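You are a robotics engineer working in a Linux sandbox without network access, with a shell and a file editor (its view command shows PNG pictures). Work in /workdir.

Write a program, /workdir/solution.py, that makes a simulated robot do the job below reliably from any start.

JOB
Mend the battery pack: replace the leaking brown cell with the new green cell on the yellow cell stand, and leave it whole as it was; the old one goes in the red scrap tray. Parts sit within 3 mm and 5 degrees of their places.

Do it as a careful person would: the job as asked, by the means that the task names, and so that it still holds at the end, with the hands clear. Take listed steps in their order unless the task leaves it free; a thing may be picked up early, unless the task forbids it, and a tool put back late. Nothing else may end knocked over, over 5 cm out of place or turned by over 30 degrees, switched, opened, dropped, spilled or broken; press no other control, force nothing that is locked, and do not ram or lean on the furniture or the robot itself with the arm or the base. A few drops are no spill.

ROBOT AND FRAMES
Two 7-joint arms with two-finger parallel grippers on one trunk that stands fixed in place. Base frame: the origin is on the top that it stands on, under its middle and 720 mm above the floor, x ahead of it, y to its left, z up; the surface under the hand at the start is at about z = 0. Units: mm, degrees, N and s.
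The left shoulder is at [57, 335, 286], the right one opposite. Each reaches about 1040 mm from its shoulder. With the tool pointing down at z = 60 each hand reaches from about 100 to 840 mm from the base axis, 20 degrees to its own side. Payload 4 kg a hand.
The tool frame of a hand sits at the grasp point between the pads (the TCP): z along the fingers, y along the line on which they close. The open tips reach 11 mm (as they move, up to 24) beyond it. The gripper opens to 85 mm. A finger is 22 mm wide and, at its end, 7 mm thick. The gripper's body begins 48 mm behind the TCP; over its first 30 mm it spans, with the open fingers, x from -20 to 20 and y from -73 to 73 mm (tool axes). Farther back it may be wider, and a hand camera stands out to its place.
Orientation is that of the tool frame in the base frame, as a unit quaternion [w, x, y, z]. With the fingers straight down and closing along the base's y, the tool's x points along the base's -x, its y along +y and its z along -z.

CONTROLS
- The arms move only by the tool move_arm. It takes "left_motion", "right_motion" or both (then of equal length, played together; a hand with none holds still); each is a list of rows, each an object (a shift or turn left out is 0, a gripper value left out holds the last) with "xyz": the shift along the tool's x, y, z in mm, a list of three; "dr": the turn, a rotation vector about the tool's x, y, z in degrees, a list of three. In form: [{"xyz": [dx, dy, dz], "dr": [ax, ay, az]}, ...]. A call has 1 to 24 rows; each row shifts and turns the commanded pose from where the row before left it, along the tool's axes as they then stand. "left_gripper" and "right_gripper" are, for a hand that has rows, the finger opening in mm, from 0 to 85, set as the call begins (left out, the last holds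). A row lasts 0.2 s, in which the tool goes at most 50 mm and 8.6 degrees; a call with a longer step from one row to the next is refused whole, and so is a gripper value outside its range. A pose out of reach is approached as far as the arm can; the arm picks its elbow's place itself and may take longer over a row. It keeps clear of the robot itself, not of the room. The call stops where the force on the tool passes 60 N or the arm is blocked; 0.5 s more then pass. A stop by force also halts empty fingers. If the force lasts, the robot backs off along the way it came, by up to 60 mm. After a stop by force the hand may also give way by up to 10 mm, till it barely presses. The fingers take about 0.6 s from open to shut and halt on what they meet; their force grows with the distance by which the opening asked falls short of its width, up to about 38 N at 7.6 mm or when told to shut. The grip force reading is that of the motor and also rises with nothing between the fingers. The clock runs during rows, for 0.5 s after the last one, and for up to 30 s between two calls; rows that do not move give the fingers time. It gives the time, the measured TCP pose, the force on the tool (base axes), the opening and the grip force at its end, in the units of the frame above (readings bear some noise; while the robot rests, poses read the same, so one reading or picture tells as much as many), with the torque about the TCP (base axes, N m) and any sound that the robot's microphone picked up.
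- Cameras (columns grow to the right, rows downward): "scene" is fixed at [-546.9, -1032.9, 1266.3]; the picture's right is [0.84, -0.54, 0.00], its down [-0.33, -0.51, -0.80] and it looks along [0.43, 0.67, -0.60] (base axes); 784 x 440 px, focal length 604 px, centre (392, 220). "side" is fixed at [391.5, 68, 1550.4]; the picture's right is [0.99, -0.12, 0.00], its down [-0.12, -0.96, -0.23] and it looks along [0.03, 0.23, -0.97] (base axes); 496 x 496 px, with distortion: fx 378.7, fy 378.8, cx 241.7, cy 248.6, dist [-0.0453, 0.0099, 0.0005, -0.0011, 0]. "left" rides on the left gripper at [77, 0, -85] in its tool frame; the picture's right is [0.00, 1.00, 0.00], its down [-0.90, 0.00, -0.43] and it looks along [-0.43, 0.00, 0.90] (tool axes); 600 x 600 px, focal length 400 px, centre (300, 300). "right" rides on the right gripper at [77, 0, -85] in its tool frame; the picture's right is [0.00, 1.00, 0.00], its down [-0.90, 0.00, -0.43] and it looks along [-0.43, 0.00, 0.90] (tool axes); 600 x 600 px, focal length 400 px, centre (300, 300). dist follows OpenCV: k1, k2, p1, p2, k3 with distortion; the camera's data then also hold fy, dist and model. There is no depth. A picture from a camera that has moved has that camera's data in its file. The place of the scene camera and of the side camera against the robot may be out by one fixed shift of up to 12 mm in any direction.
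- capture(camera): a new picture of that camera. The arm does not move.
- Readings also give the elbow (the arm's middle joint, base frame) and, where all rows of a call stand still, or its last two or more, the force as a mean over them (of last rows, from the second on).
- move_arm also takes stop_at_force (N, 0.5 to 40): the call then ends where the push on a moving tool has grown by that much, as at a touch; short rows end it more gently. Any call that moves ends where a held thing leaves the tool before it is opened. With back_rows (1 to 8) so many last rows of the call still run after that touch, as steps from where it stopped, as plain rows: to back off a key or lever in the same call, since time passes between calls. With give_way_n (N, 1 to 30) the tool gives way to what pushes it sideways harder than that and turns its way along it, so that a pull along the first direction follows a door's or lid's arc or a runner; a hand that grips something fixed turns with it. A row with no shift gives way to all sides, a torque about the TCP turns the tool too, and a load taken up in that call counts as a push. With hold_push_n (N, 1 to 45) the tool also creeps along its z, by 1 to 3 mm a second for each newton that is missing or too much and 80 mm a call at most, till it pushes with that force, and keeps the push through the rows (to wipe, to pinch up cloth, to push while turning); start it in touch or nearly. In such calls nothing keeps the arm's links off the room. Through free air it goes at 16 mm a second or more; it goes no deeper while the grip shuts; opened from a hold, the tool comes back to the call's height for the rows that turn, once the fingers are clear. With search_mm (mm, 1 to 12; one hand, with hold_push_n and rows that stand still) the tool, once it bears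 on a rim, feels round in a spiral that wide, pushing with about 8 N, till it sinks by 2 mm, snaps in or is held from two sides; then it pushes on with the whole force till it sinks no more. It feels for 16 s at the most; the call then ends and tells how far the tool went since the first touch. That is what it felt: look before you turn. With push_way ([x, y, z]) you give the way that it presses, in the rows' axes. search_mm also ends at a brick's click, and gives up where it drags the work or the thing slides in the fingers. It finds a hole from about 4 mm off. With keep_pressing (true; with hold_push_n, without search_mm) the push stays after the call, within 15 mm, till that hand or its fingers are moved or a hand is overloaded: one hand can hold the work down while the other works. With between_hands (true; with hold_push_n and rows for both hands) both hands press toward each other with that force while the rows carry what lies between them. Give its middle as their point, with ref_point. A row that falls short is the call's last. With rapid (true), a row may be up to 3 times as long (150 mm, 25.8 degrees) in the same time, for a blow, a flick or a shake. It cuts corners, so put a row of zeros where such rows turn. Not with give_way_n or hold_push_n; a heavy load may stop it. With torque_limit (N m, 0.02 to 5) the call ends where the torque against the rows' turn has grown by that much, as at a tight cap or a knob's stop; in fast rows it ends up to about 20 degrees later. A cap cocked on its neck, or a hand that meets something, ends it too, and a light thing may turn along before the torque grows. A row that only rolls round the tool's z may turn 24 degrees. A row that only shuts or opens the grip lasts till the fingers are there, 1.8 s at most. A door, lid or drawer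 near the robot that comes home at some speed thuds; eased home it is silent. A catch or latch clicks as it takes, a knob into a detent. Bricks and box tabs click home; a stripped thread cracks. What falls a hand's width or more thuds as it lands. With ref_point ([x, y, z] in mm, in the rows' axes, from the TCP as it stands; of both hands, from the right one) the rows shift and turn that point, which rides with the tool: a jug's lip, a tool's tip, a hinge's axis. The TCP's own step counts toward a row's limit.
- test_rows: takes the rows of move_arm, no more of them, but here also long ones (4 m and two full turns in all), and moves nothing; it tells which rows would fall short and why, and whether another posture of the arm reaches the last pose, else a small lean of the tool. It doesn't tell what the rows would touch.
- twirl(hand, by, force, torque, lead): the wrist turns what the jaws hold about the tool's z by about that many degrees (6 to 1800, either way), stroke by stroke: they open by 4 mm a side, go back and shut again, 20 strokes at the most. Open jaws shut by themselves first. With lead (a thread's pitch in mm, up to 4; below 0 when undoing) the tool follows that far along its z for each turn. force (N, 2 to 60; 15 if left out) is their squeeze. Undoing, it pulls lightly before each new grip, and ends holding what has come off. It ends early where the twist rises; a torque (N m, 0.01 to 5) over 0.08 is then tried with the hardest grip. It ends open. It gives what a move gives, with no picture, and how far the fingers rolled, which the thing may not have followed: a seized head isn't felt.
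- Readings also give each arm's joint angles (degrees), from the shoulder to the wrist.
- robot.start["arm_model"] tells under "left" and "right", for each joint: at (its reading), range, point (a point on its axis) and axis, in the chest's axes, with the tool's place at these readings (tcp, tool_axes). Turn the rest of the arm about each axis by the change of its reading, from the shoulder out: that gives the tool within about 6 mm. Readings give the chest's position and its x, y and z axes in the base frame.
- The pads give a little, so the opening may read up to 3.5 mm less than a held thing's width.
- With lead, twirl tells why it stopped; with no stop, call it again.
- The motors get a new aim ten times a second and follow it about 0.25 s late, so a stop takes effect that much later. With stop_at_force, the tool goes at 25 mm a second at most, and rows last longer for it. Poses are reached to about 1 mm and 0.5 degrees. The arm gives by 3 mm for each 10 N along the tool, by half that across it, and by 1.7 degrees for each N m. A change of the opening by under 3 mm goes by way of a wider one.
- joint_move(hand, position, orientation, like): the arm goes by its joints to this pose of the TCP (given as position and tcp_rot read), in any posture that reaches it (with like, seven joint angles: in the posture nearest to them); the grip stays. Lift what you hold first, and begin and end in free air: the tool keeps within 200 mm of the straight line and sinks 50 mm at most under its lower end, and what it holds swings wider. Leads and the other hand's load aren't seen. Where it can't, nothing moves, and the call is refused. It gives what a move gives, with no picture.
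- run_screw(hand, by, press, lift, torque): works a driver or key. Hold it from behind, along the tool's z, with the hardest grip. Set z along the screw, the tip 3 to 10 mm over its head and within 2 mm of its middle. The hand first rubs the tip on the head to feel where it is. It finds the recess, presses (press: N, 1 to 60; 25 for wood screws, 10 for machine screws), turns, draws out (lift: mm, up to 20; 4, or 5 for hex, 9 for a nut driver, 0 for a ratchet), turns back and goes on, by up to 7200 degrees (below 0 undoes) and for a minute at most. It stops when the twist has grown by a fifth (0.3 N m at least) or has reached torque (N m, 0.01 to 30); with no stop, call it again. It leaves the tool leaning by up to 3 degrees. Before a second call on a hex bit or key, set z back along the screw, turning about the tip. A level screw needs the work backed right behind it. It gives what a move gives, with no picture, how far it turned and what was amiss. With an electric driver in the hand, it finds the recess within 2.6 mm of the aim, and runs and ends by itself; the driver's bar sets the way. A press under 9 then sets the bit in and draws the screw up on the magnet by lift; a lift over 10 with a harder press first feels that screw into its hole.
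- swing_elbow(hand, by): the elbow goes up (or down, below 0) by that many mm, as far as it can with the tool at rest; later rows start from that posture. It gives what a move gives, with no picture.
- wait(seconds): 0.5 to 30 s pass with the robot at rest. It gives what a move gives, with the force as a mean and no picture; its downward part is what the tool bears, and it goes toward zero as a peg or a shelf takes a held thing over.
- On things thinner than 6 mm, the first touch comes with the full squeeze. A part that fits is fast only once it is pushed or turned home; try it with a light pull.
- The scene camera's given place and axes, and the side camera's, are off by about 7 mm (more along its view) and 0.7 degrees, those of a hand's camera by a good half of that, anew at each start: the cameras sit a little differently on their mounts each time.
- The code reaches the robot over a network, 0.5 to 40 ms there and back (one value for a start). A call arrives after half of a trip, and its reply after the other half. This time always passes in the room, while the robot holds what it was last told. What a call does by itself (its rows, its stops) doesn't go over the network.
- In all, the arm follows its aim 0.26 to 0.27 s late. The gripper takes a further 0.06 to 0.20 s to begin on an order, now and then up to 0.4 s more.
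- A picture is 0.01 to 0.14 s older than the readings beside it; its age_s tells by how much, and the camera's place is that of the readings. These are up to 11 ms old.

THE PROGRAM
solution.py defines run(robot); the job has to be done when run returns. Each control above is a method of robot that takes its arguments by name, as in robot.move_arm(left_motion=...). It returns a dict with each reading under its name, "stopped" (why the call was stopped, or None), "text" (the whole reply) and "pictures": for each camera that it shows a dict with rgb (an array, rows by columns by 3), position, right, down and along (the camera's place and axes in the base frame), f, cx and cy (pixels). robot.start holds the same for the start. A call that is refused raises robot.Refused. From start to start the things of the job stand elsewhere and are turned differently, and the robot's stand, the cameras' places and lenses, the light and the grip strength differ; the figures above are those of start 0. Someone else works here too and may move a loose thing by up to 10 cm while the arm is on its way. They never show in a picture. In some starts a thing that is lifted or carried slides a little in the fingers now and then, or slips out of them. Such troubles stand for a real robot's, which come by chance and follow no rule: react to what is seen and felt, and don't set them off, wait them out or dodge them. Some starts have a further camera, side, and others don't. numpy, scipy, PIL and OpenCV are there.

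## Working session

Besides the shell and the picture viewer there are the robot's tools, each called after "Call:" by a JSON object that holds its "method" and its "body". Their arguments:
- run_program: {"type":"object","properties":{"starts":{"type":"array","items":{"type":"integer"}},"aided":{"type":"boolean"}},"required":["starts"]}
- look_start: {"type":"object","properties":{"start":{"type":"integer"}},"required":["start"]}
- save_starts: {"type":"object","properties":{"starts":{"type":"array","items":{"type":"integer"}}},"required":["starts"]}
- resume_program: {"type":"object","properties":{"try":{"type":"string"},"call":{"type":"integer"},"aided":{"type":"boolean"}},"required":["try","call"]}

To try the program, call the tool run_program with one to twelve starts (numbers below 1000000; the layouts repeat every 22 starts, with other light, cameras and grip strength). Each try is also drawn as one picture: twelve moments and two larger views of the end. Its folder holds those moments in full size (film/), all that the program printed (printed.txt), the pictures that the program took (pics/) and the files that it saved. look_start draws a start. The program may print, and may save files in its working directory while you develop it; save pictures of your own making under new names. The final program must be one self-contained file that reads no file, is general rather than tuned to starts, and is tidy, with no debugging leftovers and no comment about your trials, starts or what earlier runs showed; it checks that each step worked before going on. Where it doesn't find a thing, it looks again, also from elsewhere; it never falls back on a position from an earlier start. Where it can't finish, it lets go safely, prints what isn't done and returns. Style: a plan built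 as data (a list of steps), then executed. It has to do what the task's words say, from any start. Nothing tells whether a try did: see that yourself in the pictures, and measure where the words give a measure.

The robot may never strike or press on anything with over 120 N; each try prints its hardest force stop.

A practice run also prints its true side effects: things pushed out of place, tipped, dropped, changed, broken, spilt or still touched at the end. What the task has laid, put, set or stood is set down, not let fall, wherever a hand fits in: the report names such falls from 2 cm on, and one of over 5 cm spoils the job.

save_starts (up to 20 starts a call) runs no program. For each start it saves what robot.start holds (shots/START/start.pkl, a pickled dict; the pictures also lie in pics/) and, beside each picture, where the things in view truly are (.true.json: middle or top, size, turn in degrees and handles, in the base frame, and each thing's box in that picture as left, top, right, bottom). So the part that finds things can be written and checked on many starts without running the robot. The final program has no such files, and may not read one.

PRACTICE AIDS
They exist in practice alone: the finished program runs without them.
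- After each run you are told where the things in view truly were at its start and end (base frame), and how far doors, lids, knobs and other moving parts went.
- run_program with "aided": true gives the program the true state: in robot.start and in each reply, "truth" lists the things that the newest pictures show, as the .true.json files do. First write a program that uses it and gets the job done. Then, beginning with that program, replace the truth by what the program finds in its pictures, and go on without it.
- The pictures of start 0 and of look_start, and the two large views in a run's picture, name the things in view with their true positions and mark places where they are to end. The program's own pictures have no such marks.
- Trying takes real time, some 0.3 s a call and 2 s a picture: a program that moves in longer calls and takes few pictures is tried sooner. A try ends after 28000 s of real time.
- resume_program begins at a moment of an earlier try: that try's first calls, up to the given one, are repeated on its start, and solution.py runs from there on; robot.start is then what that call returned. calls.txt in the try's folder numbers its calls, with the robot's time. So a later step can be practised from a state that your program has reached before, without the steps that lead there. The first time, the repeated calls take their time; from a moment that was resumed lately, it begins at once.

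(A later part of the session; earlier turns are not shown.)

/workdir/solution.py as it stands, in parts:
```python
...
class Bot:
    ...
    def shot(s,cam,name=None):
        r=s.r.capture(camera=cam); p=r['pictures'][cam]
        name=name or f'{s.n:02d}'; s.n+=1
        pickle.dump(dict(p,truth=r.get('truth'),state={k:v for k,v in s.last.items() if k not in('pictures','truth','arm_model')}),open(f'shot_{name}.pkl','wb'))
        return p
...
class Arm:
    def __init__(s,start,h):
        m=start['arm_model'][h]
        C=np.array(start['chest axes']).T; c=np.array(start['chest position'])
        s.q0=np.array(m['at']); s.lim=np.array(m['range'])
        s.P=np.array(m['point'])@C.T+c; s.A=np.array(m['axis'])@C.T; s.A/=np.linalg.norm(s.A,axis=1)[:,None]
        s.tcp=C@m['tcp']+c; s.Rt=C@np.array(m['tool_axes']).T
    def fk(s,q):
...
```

```bash
cd /workdir; mkdir -p src; cat > src/p0_head.py <<'E'
"""Mend the battery pack: swap the leaking brown cell for the new green one.

Lengths are in mm, angles in degrees, forces in N. A pose is a 4 x 4 matrix in the base frame.
"""
import itertools
from dataclasses import dataclass

import cv2
import numpy as np
from scipy.optimize import least_squares
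from scipy.spatial.transform import Rotation

inv = np.linalg.inv
norm = np.linalg.norm


class Trouble(Exception):
    """A step did not go as expected."""


E
cat > src/p1_geo.py <<'E'
# ---------------------------------------------------------------- poses

def shift(x=0.0, y=0.0, z=0.0):
    pose = np.eye(4)
    pose[:3, 3] = x, y, z
    return pose


def turn(x=0.0, y=0.0, z=0.0):
    """The pose that turns by this rotation vector."""
    pose = np.eye(4)
    pose[:3, :3] = Rotation.from_rotvec([x, y, z], degrees=True).as_matrix()
    return pose


def flat(x, y, yaw, z=0.0):
    return shift(x, y, z) @ turn(z=yaw)


def step_of(values):
    return shift(*values[:3]) @ turn(*values[3:])


def turn_of(pose):
    return Rotation.from_matrix(pose[..., :3, :3]).as_rotvec(degrees=True)


def yaw_of(pose):
    return np.degrees(np.arctan2(pose[1, 0], pose[0, 0]))


def place(pose, points):
    """Points of a body (m x 3) at one pose or at many."""
    return np.asarray(points, float) @ np.swapaxes(pose[..., :3, :3], -1, -2) + pose[..., None, :3, 3]


def apart(a, b):
    """Distance and angle between two poses."""
    return norm(a[:3, 3] - b[:3, 3]), norm(turn_of(inv(a) @ b))


def wrap(angle):
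    return (angle + 180.0) % 360.0 - 180.0


FINGERS_DOWN = turn(y=180)


# ---------------------------------------------------------------- the arms

def tip_reach(gap):
    """How far the finger tips reach beyond the TCP at this opening."""
    return np.interp(gap, [0, 20, 42, 60, 85], [24.2, 24.0, 22.0, 19.0, 11.0])


def hand_spheres(gap):
    """Spheres (x, y, z, radius) that cover the hand and the wrist, in the tool frame."""
    tip, half = tip_reach(gap), gap / 2
    spheres = []
    for side, edge in itertools.product((-1, 1), (-1, 1)):
        spheres += [(6 * edge, side * (half + 4), tip - back, 5.5) for back in (5, 16, 27)]
        spheres += [(4 * edge, side * (half + 11), tip - 40, 12), (5 * edge, side * (half + 17), tip - 60, 15)]
    for side in (-1, 1):
        spheres += [(0, side * (half / 2 + 24), -72, 21), (82, side * 9, -96, 20), (58, side * 28, -162, 25)]
    spheres += [(0, 0, -68, 21), (55, 0, -118, 20)] + [(0, 0, -back, 43) for back in range(105, 300, 35)]
    return np.array(spheres, float)


def spin(axis, angles):
    """Rotation matrices about one axis."""
    cross = np.cross(np.eye(3), axis)
    angles = np.radians(angles)[:, None, None]
    return np.eye(3) + np.sin(angles) * cross + (1 - np.cos(angles)) * (cross @ cross)


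class Arm:
    """Kinematics of one arm, from the robot's own model. Works on many postures at once."""

    def __init__(self, start, hand):
        model = start['arm_model'][hand]
        chest = shift(*start['chest position'])
        chest[:3, :3] = np.array(start['chest axes']).T
        self.limits = np.array(model['range'])
        self.points = place(chest, model['point'])
        self.axes = np.array(model['axis']) @ chest[:3, :3].T
        self.axes /= norm(self.axes, axis=1, keepdims=True)
        self.tool = shift(*model['tcp'])
        self.tool[:3, :3] = Rotation.from_matrix(np.array(model['tool_axes']).T).as_matrix()
        self.tool = chest @ self.tool
        tool, points, axes = self.forward(-np.array([model['at']]))
        self.tool, self.points, self.axes = tool[0], points[0], axes[0]
        self.signs = np.sign(self.axes.sum(1))
        self.shoulder = np.r_[self.points[0, :2], self.points[1, 2]]

    def forward(self, q):
        """Tool poses, and a point and the axis of each joint."""
        frame = np.tile(np.eye(4), (len(q), 1, 1))
        joint = frame.copy()
        points, axes = [], []
        for point, axis, angles in zip(self.points, self.axes, np.transpose(q)):
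            points.append(frame[:, :3, :3] @ point + frame[:, :3, 3])
            axes.append(frame[:, :3, :3] @ axis)
            joint[:, :3, :3] = spin(axis, angles)
            joint[:, :3, 3] = point - joint[:, :3, :3] @ point
            frame = frame @ joint
        return frame @ self.tool, np.stack(points, 1), np.stack(axes, 1)

    def follow(self, q, poses, rounds=6):
        """The postures nearest to q that reach the poses, and whether they do."""
        q = np.array(q, float)
        for _ in range(rounds):
            tool, points, axes = self.forward(q)
            miss = np.hstack([(poses - tool)[:, :3, 3] / 300, np.radians(turn_of(poses @ inv(tool)))])
            rates = np.concatenate([np.cross(axes, tool[:, None, :3, 3] - points) / 300, axes], 2)
            square = rates.transpose(0, 2, 1) @ rates + 1e-4 * np.eye(6)
            q += np.degrees(rates @ np.linalg.solve(square, miss[..., None]))[..., 0].clip(-20, 20)
        return q, norm(miss, axis=1) < 0.005

    def postures(self, poses, swing):
        """Elbow-up postures for the poses, the elbow swung aside by so many degrees."""
        upper, fore, hand = np.diff([*self.points[1::2, 2], self.tool[2, 3]])
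        reach = poses[:, :3, 3] - hand * poses[:, :3, 2] - self.shoulder
        span = norm(reach, axis=1, keepdims=True).clip(upper - fore + 1, upper + fore - 1)
        line = reach / norm(reach, axis=1, keepdims=True)
        aside = np.cross([0, 0, 1], line)
        aside /= norm(aside, axis=1, keepdims=True) + 1e-9
        swing = np.radians(np.reshape(swing, (-1, 1)))
        out = np.cos(swing) * np.cross(line, aside) + np.sin(swing) * aside
        along = (upper ** 2 - fore ** 2 + span ** 2) / (2 * span)
        elbow = along * line + np.sqrt(upper ** 2 - along ** 2) * out
        hinge = np.cross(out, line)
        upper_arm = np.stack([np.cross(hinge, elbow / upper), hinge, elbow / upper], 2)
        bend = np.degrees(np.arccos((span[:, 0] ** 2 - upper ** 2 - fore ** 2) / (2 * upper * fore)))
        forearm = upper_arm @ spin(np.array([0, 1, 0]), bend)
        wrist = forearm.transpose(0, 2, 1) @ poses[:, :3, :3] @ self.tool[:3, :3].T
        q = np.c_[self.ball_joint(upper_arm, 2), bend, self.ball_joint(wrist, 0)] * self.signs
        q, reached = self.follow(q, poses, 4)
        return wrap(q), reached

    @staticmethod
    def ball_joint(turns, least):
        """Angles about z, y and z that make these turns, the one numbered least within 90."""
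        first = np.arctan2(turns[:, 1, 2], turns[:, 0, 2])
        last = np.arctan2(turns[:, 2, 1], -turns[:, 2, 0])
        angles = np.degrees(np.c_[first, np.arccos(turns[:, 2, 2].clip(-1, 1)), last])
        other = wrap(angles * [1, -1, 1] + [180, 0, 180])
        return np.where(np.abs(angles[:, [least]]) > 90, other, angles)

    def room(self, q):
        """Degrees left to the nearest joint limit; the elbow counts threefold."""
        left = np.minimum(q - self.limits[:, 0], self.limits[:, 1] - q)
        return (left * [1, 1, 1, 3, 1, 1, 1]).min(-1)

    def spheres(self, q, gap):
        """Centres and radii of spheres over the upper arm (8), the forearm (7) and the hand."""
        tool, points, _ = self.forward(q)
        shoulder, elbow, wrist = points[:, 1:2], points[:, 3:4], points[:, 5:6]
        upper = shoulder + (elbow - shoulder) * np.linspace(0, 1, 8)[:, None]
        fore = elbow + (wrist - elbow) * np.linspace(0, 1, 8)[1:, None]
        hand = hand_spheres(gap)
        radii = np.r_[58, [52] * 6, 58, [48] * 6, 52, hand[:, 3]]
        return np.concatenate([upper, fore, place(tool, hand[:, :3])], 1), radii


# ---------------------------------------------------------------- obstacles

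def box(pose, low, high):
    """Distance function of a box."""
    low, high, back = np.array(low, float), np.array(high, float), inv(pose)

    def distance(points):
        over = np.abs(points @ back[:3, :3].T + back[:3, 3] - (low + high) / 2) - (high - low) / 2
        return norm(over.clip(0), axis=-1) + over.max(-1).clip(None, 0)
    return distance


def rod(a, b, radius):
    """Distance function of a rod with round ends."""
    a, line = np.array(a, float), np.subtract(b, a)

    def distance(points):
        share = ((points - a) @ line / (line @ line)).clip(0, 1)
        return norm(points - a - share[..., None] * line, axis=-1) - radius
    return distance


def balls(centres, radii):
    """Distance function of a set of spheres."""
    def distance(points):
        square = (points ** 2).sum(-1)[..., None] - 2 * points @ centres.T + (centres ** 2).sum(-1)
        return (np.sqrt(square.clip(0)) - radii).min(-1)
    return distance


TRUNK = [rod((0, 0, 0), (0, 0, 55), 54), box(np.eye(4), (-112, -33, 90), (58, 33, 113)),
         rod((-25, 0, 110), (-150, 0, 700), 25), rod((-150, 0, 720), (-130, 0, 800), 65)]


E
cat > dev/e10.py <<'E'
def run(robot):
    import pickle,re
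    A={h:Arm(robot.start,h) for h in('left','right')}
    st={'r':robot.start}
    def pose(h):
        r=st['r'];q=r[h+'_tcp_rot'];T=shift(*r[h+'_position']);T[:3,:3]=Rotation.from_quat([*q[1:],q[0]]).as_matrix();return T
    def J(h): return np.array(st['r'][h+'_joint angles'])
    def jm(h,T,sw=0):
        q,ok=A[h].postures(T[None],sw);Q=Rotation.from_matrix(T[:3,:3]).as_quat();t0=st['r']['time'];q0=J(h)
        try: st['r']=robot.joint_move(hand=h,position=T[:3,3].tolist(),orientation=[Q[3],*Q[:3]],like=q[0].tolist())
        except robot.Refused as e: print('REF',e);return
        print(h,'dq',np.abs(q[0]-q0).max().round(),'dt',round(st['r']['time']-t0,1),'err',(pose(h)-T)[:3,3].round(1),'dJ',(J(h)-q[0]).round(1),q[0].round(),st['r']['stopped'])
    def probe(h,d,gap):
        T=pose(h);d=np.array(d,float);r=robot.test_rows(**{h+'_motion':[{'xyz':(T[:3,:3].T@d/20).tolist()}]*20})['text']
        m=re.search(r'\(row (\d+): ([^;]*); short by ([\d.]+) mm',r)
        if not m: print('  ok',r[:100]);return
        s=int(m[1])*norm(d)/20-float(m[3]);q=J(h)[None]
        for k in np.linspace(0,s,10): q,_=A[h].follow(q,(shift(*(d/norm(d)*k))@T)[None])
        c,rad=A[h].spheres(q,gap);o='left' if h=='right' else 'right';c2,r2=A[o].spheres(J(o)[None],st['r'][o+'_finger_gap'])
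        out=[]
        for n,f in [('trunk%d'%i,f) for i,f in enumerate(TRUNK)]+[('other',balls(c2[0],r2)),('col',rod(A[o].shoulder*[1,1,0],A[o].shoulder,48))]:
            x=f(c[0])-rad;out.append((x.min().round(),n,int(x.argmin())))
        print('  ',m[2],(T[:3,3]+d/norm(d)*s).round(),[(float(a),b,c) for a,b,c in sorted(out)[:2]])
    def grip(h,g): st['r']=robot.move_arm(**{h+'_motion':[{'xyz':[0,0,0]}],h+'_gripper':g})
    st['r']=robot.move_arm(left_motion=[{'xyz':[0,0,-40]}]*3,right_motion=[{'xyz':[0,0,-40]}]*3)
    D=FINGERS_DOWN
    jm('left',flat(250,600,180,400)@D)
    for gap in (85,30):
        grip('right',gap)
        for yaw in (-90,-180,0):
            print('gap',gap,'yaw',yaw)
            jm('right',flat(200,0,yaw,330)@D); jm('right',flat(200,0,yaw,130)@D); 
            probe('right',[-200,0,-60],gap); probe('right',[-200,0,100],gap); probe('right',[-140,330,-60],gap); probe('right',[-140,330,150],gap)
            jm('right',flat(200,0,yaw,330)@D)
    jm('right',flat(200,-100,-90,330)@D)
    for yl in (90,0):
      jm('left',flat(200,200,yl,350)@D)
      for yaw in (-90,0):
        jm('right',flat(200,-100,yaw,330)@D); probe('right',[0,300,0],30);probe('right',[0,300,-150],30)
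    for i in range(6): jm('right',flat(200+i%2*3,-100,0,330-2*i)@D)
E
cat src/p0_head.py src/p1_geo.py dev/e10.py > solution.py; cat > dev/t.py <<'E'
exec(open('src/p0_head.py').read()+open('src/p1_geo.py').read())
import pickle
d=pickle.load(open('shots/19/start.pkl','rb'))
for h in('left','right'):
    A=Arm(d,h); T=np.array([flat(200,0,y,100)@FINGERS_DOWN for y in(-90,0,90)])
    for sw in(0,30):
        q,ok=A.postures(T,sw);print(q.round(),ok,A.forward(q)[0][:,:3,3].round(1)[0])
E
python3 dev/t.py
```

```text
[[  67.   25.   -0.  120.    0.   35. -157.]
 [  67.   25.    0.  120.   -0.   35.  113.]
 [  67.   25.    0.  120.   -0.   35.   23.]] [ True  True  True] [200.   0. 100.]
[[ 30.  37. -53. 119.  42.  46. 161.]
 [ 30.  37. -53. 119.  42.  46.  71.]
 [ 30.  37. -53. 119.  42.  46. -19.]] [ True  True  True] [200.   0. 100.]
[[  67.   25.    0.  120.   -0.   35.   23.]
 [  67.   25.   -0.  120.   -0.   35.  113.]
 [  67.   25.   -0.  120.   -0.   35. -157.]] [ True  True  True] [200.  -0. 100.]
[[ 106.   34.   56.  121.  -40.   46.   65.]
 [ 106.   34.   56.  121.  -40.   46.  155.]
 [ 106.   34.   56.  121.  -40.   46. -115.]] [ True  True  True] [200.  -0. 100.]
```

Call:
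{"method": "run_program", "body": {"starts": [5], "aided": true}}

```text
start 5: the program ran to its end; ended at 119 s after 67 calls; force stops 0; side effects: none; picture: runs/015_start5/film.png
truly, at the start (base frame, mm): battery pack case middle [121.0, 44.0, 39.0], turned -88.0 degrees; green cell middle [153.0, -203.0, 33.0], turned -57.0 degrees; pack cover middle [121.0, 61.0, 61.0], turned -88.0 degrees; red scrap tray top [60.0, -170.0, 3.0], turned -90.0 degrees; leaflet middle [393.0, 188.0, 133.0], turned -78.0 degrees; yellow cell stand middle [180.0, -125.0, 10.0], turned -90.0 degrees
truly, at the end (base frame, mm): battery pack case middle [121.0, 44.0, 39.0], turned -88.0 degrees; green cell middle [153.0, -203.0, 33.0], turned -57.0 degrees; pack cover middle [121.0, 61.0, 61.0], turned -88.0 degrees; red scrap tray top [60.0, -170.0, 3.0], turned -90.0 degrees; yellow cell stand middle [180.0, -125.0, 10.0], turned -90.0 degrees; leaflet middle [393.0, 188.0, 133.0], turned -78.0 degrees; red scrap tray middle [60.0, -170.0, 12.0], turned -90.0 degrees; blackened fuse middle [150.0, -400.0, 3.0], turned 100.0 degrees; glass fuse middle [100.0, -400.0, 3.0], turned 100.0 degrees
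truly, parts that move: spares drawer slides from 0 (shut) to 280 (open) mm: 0 at the start, 0 to 0 on the way, 0 at the end
 dq 37.0 dt 2.7 err [ 0.1 -0.3  0.7] dJ [-3.   0.1 -3.3 -0.1  0.3  0.1 -0.4] [ 67.   7.   0.  95.  -0.  78. 113.] None
right dq 81.0 dt 4.8 err [ 0.3 -0.6 -0.4] dJ [-1.  -0.1 -0.9  0.1 -0.  -0.1  0.2] [ 59.  -5.   0. 107.   0.  78.  32.] None
left dq 92.0 dt 4.9 err [ 0.   0.5 -0.1] dJ [-1.4 -0.2 -0.9  0.1 -0.3 -0.2  0.4] [ 43. -17.   0. 112.   0.  85.  47.] None
right dq 1.0 dt 0.8 err [ 0.3 -0.4 -0.3] dJ [-1.  -0.1 -0.9  0.1 -0.  -0.1  0.2] [ 59.  -5.   0. 107.   0.  78.  32.] None
   the arm would meet the other arm [200. 106. 330.] [(-43.0, 'other', 43), (171.0, 'col', 36)]
   the arm would meet the other arm [200.  64. 247.] [(-6.0, 'other', 46), (165.0, 'col', 36)]
right dq 90.0 dt 5.2 err [ 0.2 -0.3 -0.6] dJ [ 3.2 -0.2  3.1  0.2  0.1 -0.1 -0.3] [ 59.  -5.   0. 107.   0.  78. 122.] None
   the arm would meet the other arm [200. 107. 329.] [(-44.0, 'other', 43), (183.0, 'trunk2', 36)]
   the arm would meet the other arm [200.  64. 247.] [(-6.0, 'other', 46), (152.0, 'trunk2', 36)]
left dq 90.0 dt 5.3 err [ 0.  -0.4 -0.4] dJ [ 1.7 -0.1  1.1  0.1  0.3 -0.2 -0.9] [ 43. -17.   0. 112.   0.  85. 137.] None
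right dq 90.0 dt 5.2 err [ 0.3 -0.5 -0.4] dJ [-4.9  0.1 -4.2 -0.1 -0.5  0.1  0.8] [ 59.  -5.   0. 107.   0.  78.  32.] None
   the arm would meet the other arm [200. 106. 330.] [(-30.0, 'other', 36), (171.0, 'col', 36)]
   the arm would meet the other arm [200.  93. 233.] [(-17.0, 'other', 42), (140.0, 'col', 36)]
right dq 89.0 dt 5.3 err [-0.2 -0.3 -0.7] dJ [-0.5 -0.1 -0.3  0.2 -0.2 -0.2  0.3] [ 59.  -5.   0. 107.   0.  78. 122.] None
   the arm would meet the other arm [200. 106. 329.] [(-30.0, 'other', 38), (182.0, 'trunk2', 36)]
   the arm would meet the other arm [200.  94. 232.] [(-10.0, 'other', 45), (159.0, 'trunk2', 36)]
right dq 0.0 dt 0.8 err [-0.2 -0.3 -0.7] dJ [-0.5 -0.1 -0.4  0.2 -0.2 -0.1  0.3] [ 59.  -5.   0. 107.   0.  78. 122.] None
right dq 0.0 dt 0.7 err [ 0.4 -0.2  0.4] dJ [-0.2 -0.1  0.  -0.  -0.2  0.   0.4] [ 58.  -5.   0. 107.   0.  78. 122.] None
right dq 1.0 dt 0.8 err [-0.3  0.5 -0.1] dJ [-0.5  0.  -0.4  0.  -0.2 -0.   0.3] [ 59.  -5.   0. 108.   0.  77. 122.] None
right dq 0.0 dt 0.7 err [ 0.4  0.  -0.4] dJ [-0.3  0.   0.   0.1 -0.2 -0.1  0.4] [ 58.  -5.   0. 108.   0.  77. 122.] None
right dq 1.0 dt 0.8 err [-0.5  0.1 -0.3] dJ [-0.6 -0.  -0.5  0.1 -0.2 -0.1  0.3] [ 59.  -5.   0. 108.   0.  76. 122.] None
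right dq 0.0 dt 0.7 err [ 0.5 -0.2 -0.2] dJ [-0.3 -0.  -0.1  0.1 -0.2 -0.1  0.4] [ 58.  -5.   0. 109.   0.  76. 122.] None
```

```bash
cd /workdir; cat runs/015*/printed.txt | cut -c1-150 | head -42
```

```text
left dq 91.0 dt 5.3 err [ 0.1 -0.1  0.2] dJ [ 5.2 -0.3  5.4  0.3 -0.2 -0.2  0.2] [-55.   2.   0.  87.  -0.  91.  55.] None
gap 85 yaw -90
right dq 122.0 dt 6.9 err [0.2 0.2 0. ] dJ [-4.4  0.4 -4.8 -0.3  0.4  0.3 -0.2] [67.  7.  0. 95. -0. 78. 23.] None
right dq 38.0 dt 2.6 err [-0.4 -0.4 -0.2] dJ [-1.8  0.  -2.4  0.   1.4 -0.  -1.7] [ 67.  21.   0. 118.  -0.  41.  23.] None
   the arm would meet the robot's body [87. -0. 96.] [(-16.0, 'trunk1', 21), (-5.0, 'trunk0', 20)]
   the arm would meet the robot's body [ 58.  -0. 201.] [(12.0, 'trunk2', 24), (76.0, 'trunk1', 15)]
   the arm would meet the robot's body [116. 198.  94.] [(0.0, 'col', 36), (6.0, 'other', 37)]
   the arm would meet the other arm [118. 191. 217.] [(7.0, 'other', 36), (12.0, 'col', 36)]
right dq 38.0 dt 2.7 err [ 0.3 -0.1 -0.2] dJ [-3.9  0.1 -4.5 -0.   0.6 -0.1 -0.8] [67.  7.  0. 95. -0. 78. 23.] None
gap 85 yaw -180
right dq 89.0 dt 5.2 err [ 0.   0.1 -0.4] dJ [ 0.5 -0.1  0.8  0.2 -0.3 -0.2  0.6] [ 67.   7.   0.  95.  -0.  78. -67.] None
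right dq 37.0 dt 2.6 err [-0.1 -0.2 -0.4] dJ [-0.4  0.  -0.3  0.  -0.1 -0.  -0.1] [ 67.  21.   0. 118.  -0.  41. -67.] None
   the arm would meet the robot's body [56. -0. 86.] [(8.0, 'trunk1', 17), (13.0, 'trunk0', 25)]
   the arm would meet the robot's body [ 20.  -0. 220.] [(20.0, 'trunk2', 43), (96.0, 'trunk1', 30)]
   the arm would meet the robot's body [109. 214.  91.] [(9.0, 'col', 19), (30.0, 'other', 14)]
   the arm would meet the other arm [113. 205. 223.] [(15.0, 'other', 19), (18.0, 'col', 19)]
right dq 38.0 dt 2.8 err [-0.6 -0.3  0.3] dJ [-1.3 -0.1 -1.4  0.1  0.  -0.  -0.3] [ 67.   7.   0.  95.  -0.  78. -67.] None
gap 85 yaw 0
right dq 180.0 dt 9.7 err [-0.1 -0.1 -0.4] dJ [-3.2 -0.  -3.5  0.1  0.2 -0.2 -0.3] [ 67.   7.   0.  95.  -0.  78. 113.] None
right dq 37.0 dt 2.6 err [-0.2 -0.4 -0.3] dJ [-2.7  0.  -3.2  0.1  1.4 -0.1 -1.4] [ 67.  21.   0. 118.  -0.  41. 113.] None
   the arm would meet the robot's body [90. -0. 97.] [(6.0, 'trunk2', 39), (24.0, 'trunk1', 30)]
   the arm would meet the robot's body [ 64.  -0. 197.] [(1.0, 'trunk2', 39), (74.0, 'trunk1', 20)]
   the arm would meet the robot's body [109. 213.  91.] [(9.0, 'col', 34), (15.0, 'other', 40)]
   the arm would meet the other arm [112. 206. 223.] [(14.0, 'other', 34), (18.0, 'col', 34)]
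right dq 38.0 dt 2.7 err [0.4 0.1 0.4] dJ [-5.7  0.1 -6.2 -0.1  0.5 -0.1 -0.6] [ 67.   7.   0.  95.  -0.  78. 113.] None
gap 30 yaw -90
right dq 89.0 dt 5.3 err [0.4 0.3 0.1] dJ [-1.2  0.2 -1.4 -0.2  0.3  0.2 -0.3] [67.  7.  0. 95. -0. 78. 23.] None
right dq 38.0 dt 2.6 err [ 0.  -0.3 -0.2] dJ [-2.2  0.2 -3.  -0.2  1.8  0.2 -1.9] [ 67.  21.   0. 118.  -0.  41.  23.] None
   the arm would meet the robot's body [70. -0. 91.] [(-17.0, 'trunk1', 23), (-6.0, 'trunk0', 20)]
   the arm would meet the robot's body [ 41.  -0. 209.] [(21.0, 'trunk2', 24), (73.0, 'trunk1', 20)]
   the arm would meet the robot's body [116. 198.  94.] [(1.0, 'col', 36), (6.0, 'other', 37)]
   the arm would meet the other arm [119. 191. 217.] [(7.0, 'other', 36), (12.0, 'col', 36)]
right dq 37.0 dt 2.7 err [ 0.1 -0.   0.4] dJ [-4.4  0.2 -5.1 -0.2  0.7  0.2 -0.9] [67.  7.  0. 95. -0. 78. 23.] None
gap 30 yaw -180
right dq 89.0 dt 5.2 err [ 0.  -0.  -0.1] dJ [ 0.2  0.1  0.3 -0.  -0.1  0.1  0. ] [ 67.   7.   0.  95.  -0.  78. -67.] None
right dq 38.0 dt 2.6 err [ 0.3  0.4 -0.3] dJ [-0.6  0.1 -0.8 -0.2  0.4  0.1 -0.5] [ 67.  21.   0. 118.  -0.  41. -67.] None
   the arm would meet the robot's body [56.  0. 86.] [(-18.0, 'trunk1', 18), (-4.0, 'trunk0', 25)]
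   the arm would meet the robot's body [ 20.   0. 220.] [(21.0, 'trunk2', 43), (83.0, 'trunk1', 15)]
   the arm would meet the robot's body [107. 221.  90.] [(21.0, 'col', 35), (21.0, 'other', 14)]
   the arm would meet the other arm [111. 210. 225.] [(29.0, 'other', 35), (34.0, 'col', 35)]
right dq 37.0 dt 2.7 err [0.4 0.1 0.3] dJ [-1.7  0.1 -1.8 -0.1  0.2  0.1 -0.3] [ 67.   7.   0.  95.  -0.  78. -67.] None
gap 30 yaw 0
```

```bash
cd /workdir; ls; ls dev src runs; cat src/p0_head.py; cat src/p1_geo.py
```

```text
dev
pics
runs
shots
solution.py
src
start0
dev:
e1.py
e10.py
e2.py
e3.py
e4.py
e5.py
e6.py
e7.py
e8.py
e9.py
geo.py
kin0.py
lib0.py
m.png
m0.png
m1.png
mont.py
montage.py
sm.py
t.py

runs:
003_start0
004_start0
005_start20
006_start19
007_start19
008_start19
009_start19
010_start19
011_start19
012_start19
013_start19
014_start19
015_start5

src:
p0_head.py
p1_geo.py
"""Mend the battery pack: swap the leaking brown cell for the new green one.

Lengths are in mm, angles in degrees, forces in N. A pose is a 4 x 4 matrix in the base frame.
"""
import itertools
from dataclasses import dataclass

import cv2
import numpy as np
from scipy.optimize import least_squares
from scipy.spatial.transform import Rotation

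inv = np.linalg.inv
norm = np.linalg.norm


class Trouble(Exception):
    """A step did not go as expected."""


# ---------------------------------------------------------------- poses

def shift(x=0.0, y=0.0, z=0.0):
    pose = np.eye(4)
    pose[:3, 3] = x, y, z
    return pose


def turn(x=0.0, y=0.0, z=0.0):
    """The pose that turns by this rotation vector."""
    pose = np.eye(4)
    pose[:3, :3] = Rotation.from_rotvec([x, y, z], degrees=True).as_matrix()
    return pose


def flat(x, y, yaw, z=0.0):
    return shift(x, y, z) @ turn(z=yaw)


def step_of(values):
    return shift(*values[:3]) @ turn(*values[3:])


def turn_of(pose):
    return Rotation.from_matrix(pose[..., :3, :3]).as_rotvec(degrees=True)


def yaw_of(pose):
    return np.degrees(np.arctan2(pose[1, 0], pose[0, 0]))


def place(pose, points):
    """Points of a body (m x 3) at one pose or at many."""
    return np.asarray(points, float) @ np.swapaxes(pose[..., :3, :3], -1, -2) + pose[..., None, :3, 3]


def apart(a, b):
    """Distance and angle between two poses."""
    return norm(a[:3, 3] - b[:3, 3]), norm(turn_of(inv(a) @ b))


def wrap(angle):
    return (angle + 180.0) % 360.0 - 180.0


FINGERS_DOWN = turn(y=180)


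# ---------------------------------------------------------------- the arms

def tip_reach(gap):
    """How far the finger tips reach beyond the TCP at this opening."""
    return np.interp(gap, [0, 20, 42, 60, 85], [24.2, 24.0, 22.0, 19.0, 11.0])


def hand_spheres(gap):
    """Spheres (x, y, z, radius) that cover the hand and the wrist, in the tool frame."""
    tip, half = tip_reach(gap), gap / 2
    spheres = []
    for side, edge in itertools.product((-1, 1), (-1, 1)):
        spheres += [(6 * edge, side * (half + 4), tip - back, 5.5) for back in (5, 16, 27)]
        spheres += [(4 * edge, side * (half + 11), tip - 40, 12), (5 * edge, side * (half + 17), tip - 60, 15)]
    for side in (-1, 1):
        spheres += [(0, side * (half / 2 + 24), -72, 21), (82, side * 9, -96, 20), (58, side * 28, -162, 25)]
    spheres += [(0, 0, -68, 21), (55, 0, -118, 20)] + [(0, 0, -back, 43) for back in range(105, 300, 35)]
    return np.array(spheres, float)


def spin(axis, angles):
    """Rotation matrices about one axis."""
    cross = np.cross(np.eye(3), axis)
    angles = np.radians(angles)[:, None, None]
    return np.eye(3) + np.sin(angles) * cross + (1 - np.cos(angles)) * (cross @ cross)


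class Arm:
    """Kinematics of one arm, from the robot's own model. Works on many postures at once."""

    def __init__(self, start, hand):
        model = start['arm_model'][hand]
        chest = shift(*start['chest position'])
        chest[:3, :3] = np.array(start['chest axes']).T
        self.limits = np.array(model['range'])
        self.points = place(chest, model['point'])
        self.axes = np.array(model['axis']) @ chest[:3, :3].T
        self.axes /= norm(self.axes, axis=1, keepdims=True)
        self.tool = shift(*model['tcp'])
        self.tool[:3, :3] = Rotation.from_matrix(np.array(model['tool_axes']).T).as_matrix()
        self.tool = chest @ self.tool
        tool, points, axes = self.forward(-np.array([model['at']]))
        self.tool, self.points, self.axes = tool[0], points[0], axes[0]
        self.signs = np.sign(self.axes.sum(1))
        self.shoulder = np.r_[self.points[0, :2], self.points[1, 2]]

    def forward(self, q):
        """Tool poses, and a point and the axis of each joint."""
        frame = np.tile(np.eye(4), (len(q), 1, 1))
        joint = frame.copy()
        points, axes = [], []
        for point, axis, angles in zip(self.points, self.axes, np.transpose(q)):
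            points.append(frame[:, :3, :3] @ point + frame[:, :3, 3])
            axes.append(frame[:, :3, :3] @ axis)
            joint[:, :3, :3] = spin(axis, angles)
            joint[:, :3, 3] = point - joint[:, :3, :3] @ point
            frame = frame @ joint
        return frame @ self.tool, np.stack(points, 1), np.stack(axes, 1)

    def follow(self, q, poses, rounds=6):
        """The postures nearest to q that reach the poses, and whether they do."""
        q = np.array(q, float)
        for _ in range(rounds):
            tool, points, axes = self.forward(q)
            miss = np.hstack([(poses - tool)[:, :3, 3] / 300, np.radians(turn_of(poses @ inv(tool)))])
            rates = np.concatenate([np.cross(axes, tool[:, None, :3, 3] - points) / 300, axes], 2)
            square = rates.transpose(0, 2, 1) @ rates + 1e-4 * np.eye(6)
            q += np.degrees(rates @ np.linalg.solve(square, miss[..., None]))[..., 0].clip(-20, 20)
        return q, norm(miss, axis=1) < 0.005

    def postures(self, poses, swing):
        """Elbow-up postures for the poses, the elbow swung aside by so many degrees."""
        upper, fore, hand = np.diff([*self.points[1::2, 2], self.tool[2, 3]])
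        reach = poses[:, :3, 3] - hand * poses[:, :3, 2] - self.shoulder
        span = norm(reach, axis=1, keepdims=True).clip(upper - fore + 1, upper + fore - 1)
        line = reach / norm(reach, axis=1, keepdims=True)
        aside = np.cross([0, 0, 1], line)
        aside /= norm(aside, axis=1, keepdims=True) + 1e-9
        swing = np.radians(np.reshape(swing, (-1, 1)))
        out = np.cos(swing) * np.cross(line, aside) + np.sin(swing) * aside
        along = (upper ** 2 - fore ** 2 + span ** 2) / (2 * span)
        elbow = along * line + np.sqrt(upper ** 2 - along ** 2) * out
        hinge = np.cross(out, line)
        upper_arm = np.stack([np.cross(hinge, elbow / upper), hinge, elbow / upper], 2)
        bend = np.degrees(np.arccos((span[:, 0] ** 2 - upper ** 2 - fore ** 2) / (2 * upper * fore)))
        forearm = upper_arm @ spin(np.array([0, 1, 0]), bend)
        wrist = forearm.transpose(0, 2, 1) @ poses[:, :3, :3] @ self.tool[:3, :3].T
        q = np.c_[self.ball_joint(upper_arm, 2), bend, self.ball_joint(wrist, 0)] * self.signs
        q, reached = self.follow(q, poses, 4)
        return wrap(q), reached

    @staticmethod
    def ball_joint(turns, least):
        """Angles about z, y and z that make these turns, the one numbered least within 90."""
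        first = np.arctan2(turns[:, 1, 2], turns[:, 0, 2])
        last = np.arctan2(turns[:, 2, 1], -turns[:, 2, 0])
        angles = np.degrees(np.c_[first, np.arccos(turns[:, 2, 2].clip(-1, 1)), last])
        other = wrap(angles * [1, -1, 1] + [180, 0, 180])
        return np.where(np.abs(angles[:, [least]]) > 90, other, angles)

    def room(self, q):
        """Degrees left to the nearest joint limit; the elbow counts threefold."""
        left = np.minimum(q - self.limits[:, 0], self.limits[:, 1] - q)
        return (left * [1, 1, 1, 3, 1, 1, 1]).min(-1)

    def spheres(self, q, gap):
        """Centres and radii of spheres over the upper arm (8), the forearm (7) and the hand."""
        tool, points, _ = self.forward(q)
        shoulder, elbow, wrist = points[:, 1:2], points[:, 3:4], points[:, 5:6]
        upper = shoulder + (elbow - shoulder) * np.linspace(0, 1, 8)[:, None]
        fore = elbow + (wrist - elbow) * np.linspace(0, 1, 8)[1:, None]
        hand = hand_spheres(gap)
        radii = np.r_[58, [52] * 6, 58, [48] * 6, 52, hand[:, 3]]
        return np.concatenate([upper, fore, place(tool, hand[:, :3])], 1), radii


# ---------------------------------------------------------------- obstacles

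def box(pose, low, high):
    """Distance function of a box."""
    low, high, back = np.array(low, float), np.array(high, float), inv(pose)

    def distance(points):
        over = np.abs(points @ back[:3, :3].T + back[:3, 3] - (low + high) / 2) - (high - low) / 2
        return norm(over.clip(0), axis=-1) + over.max(-1).clip(None, 0)
    return distance


def rod(a, b, radius):
    """Distance function of a rod with round ends."""
    a, line = np.array(a, float), np.subtract(b, a)

    def distance(points):
        share = ((points - a) @ line / (line @ line)).clip(0, 1)
        return norm(points - a - share[..., None] * line, axis=-1) - radius
    return distance


def balls(centres, radii):
    """Distance function of a set of spheres."""
    def distance(points):
        square = (points ** 2).sum(-1)[..., None] - 2 * points @ centres.T + (centres ** 2).sum(-1)
        return (np.sqrt(square.clip(0)) - radii).min(-1)
    return distance


TRUNK = [rod((0, 0, 0), (0, 0, 55), 54), box(np.eye(4), (-112, -33, 90), (58, 33, 113)),
         rod((-25, 0, 110), (-150, 0, 700), 25), rod((-150, 0, 720), (-130, 0, 800), 65)]
```

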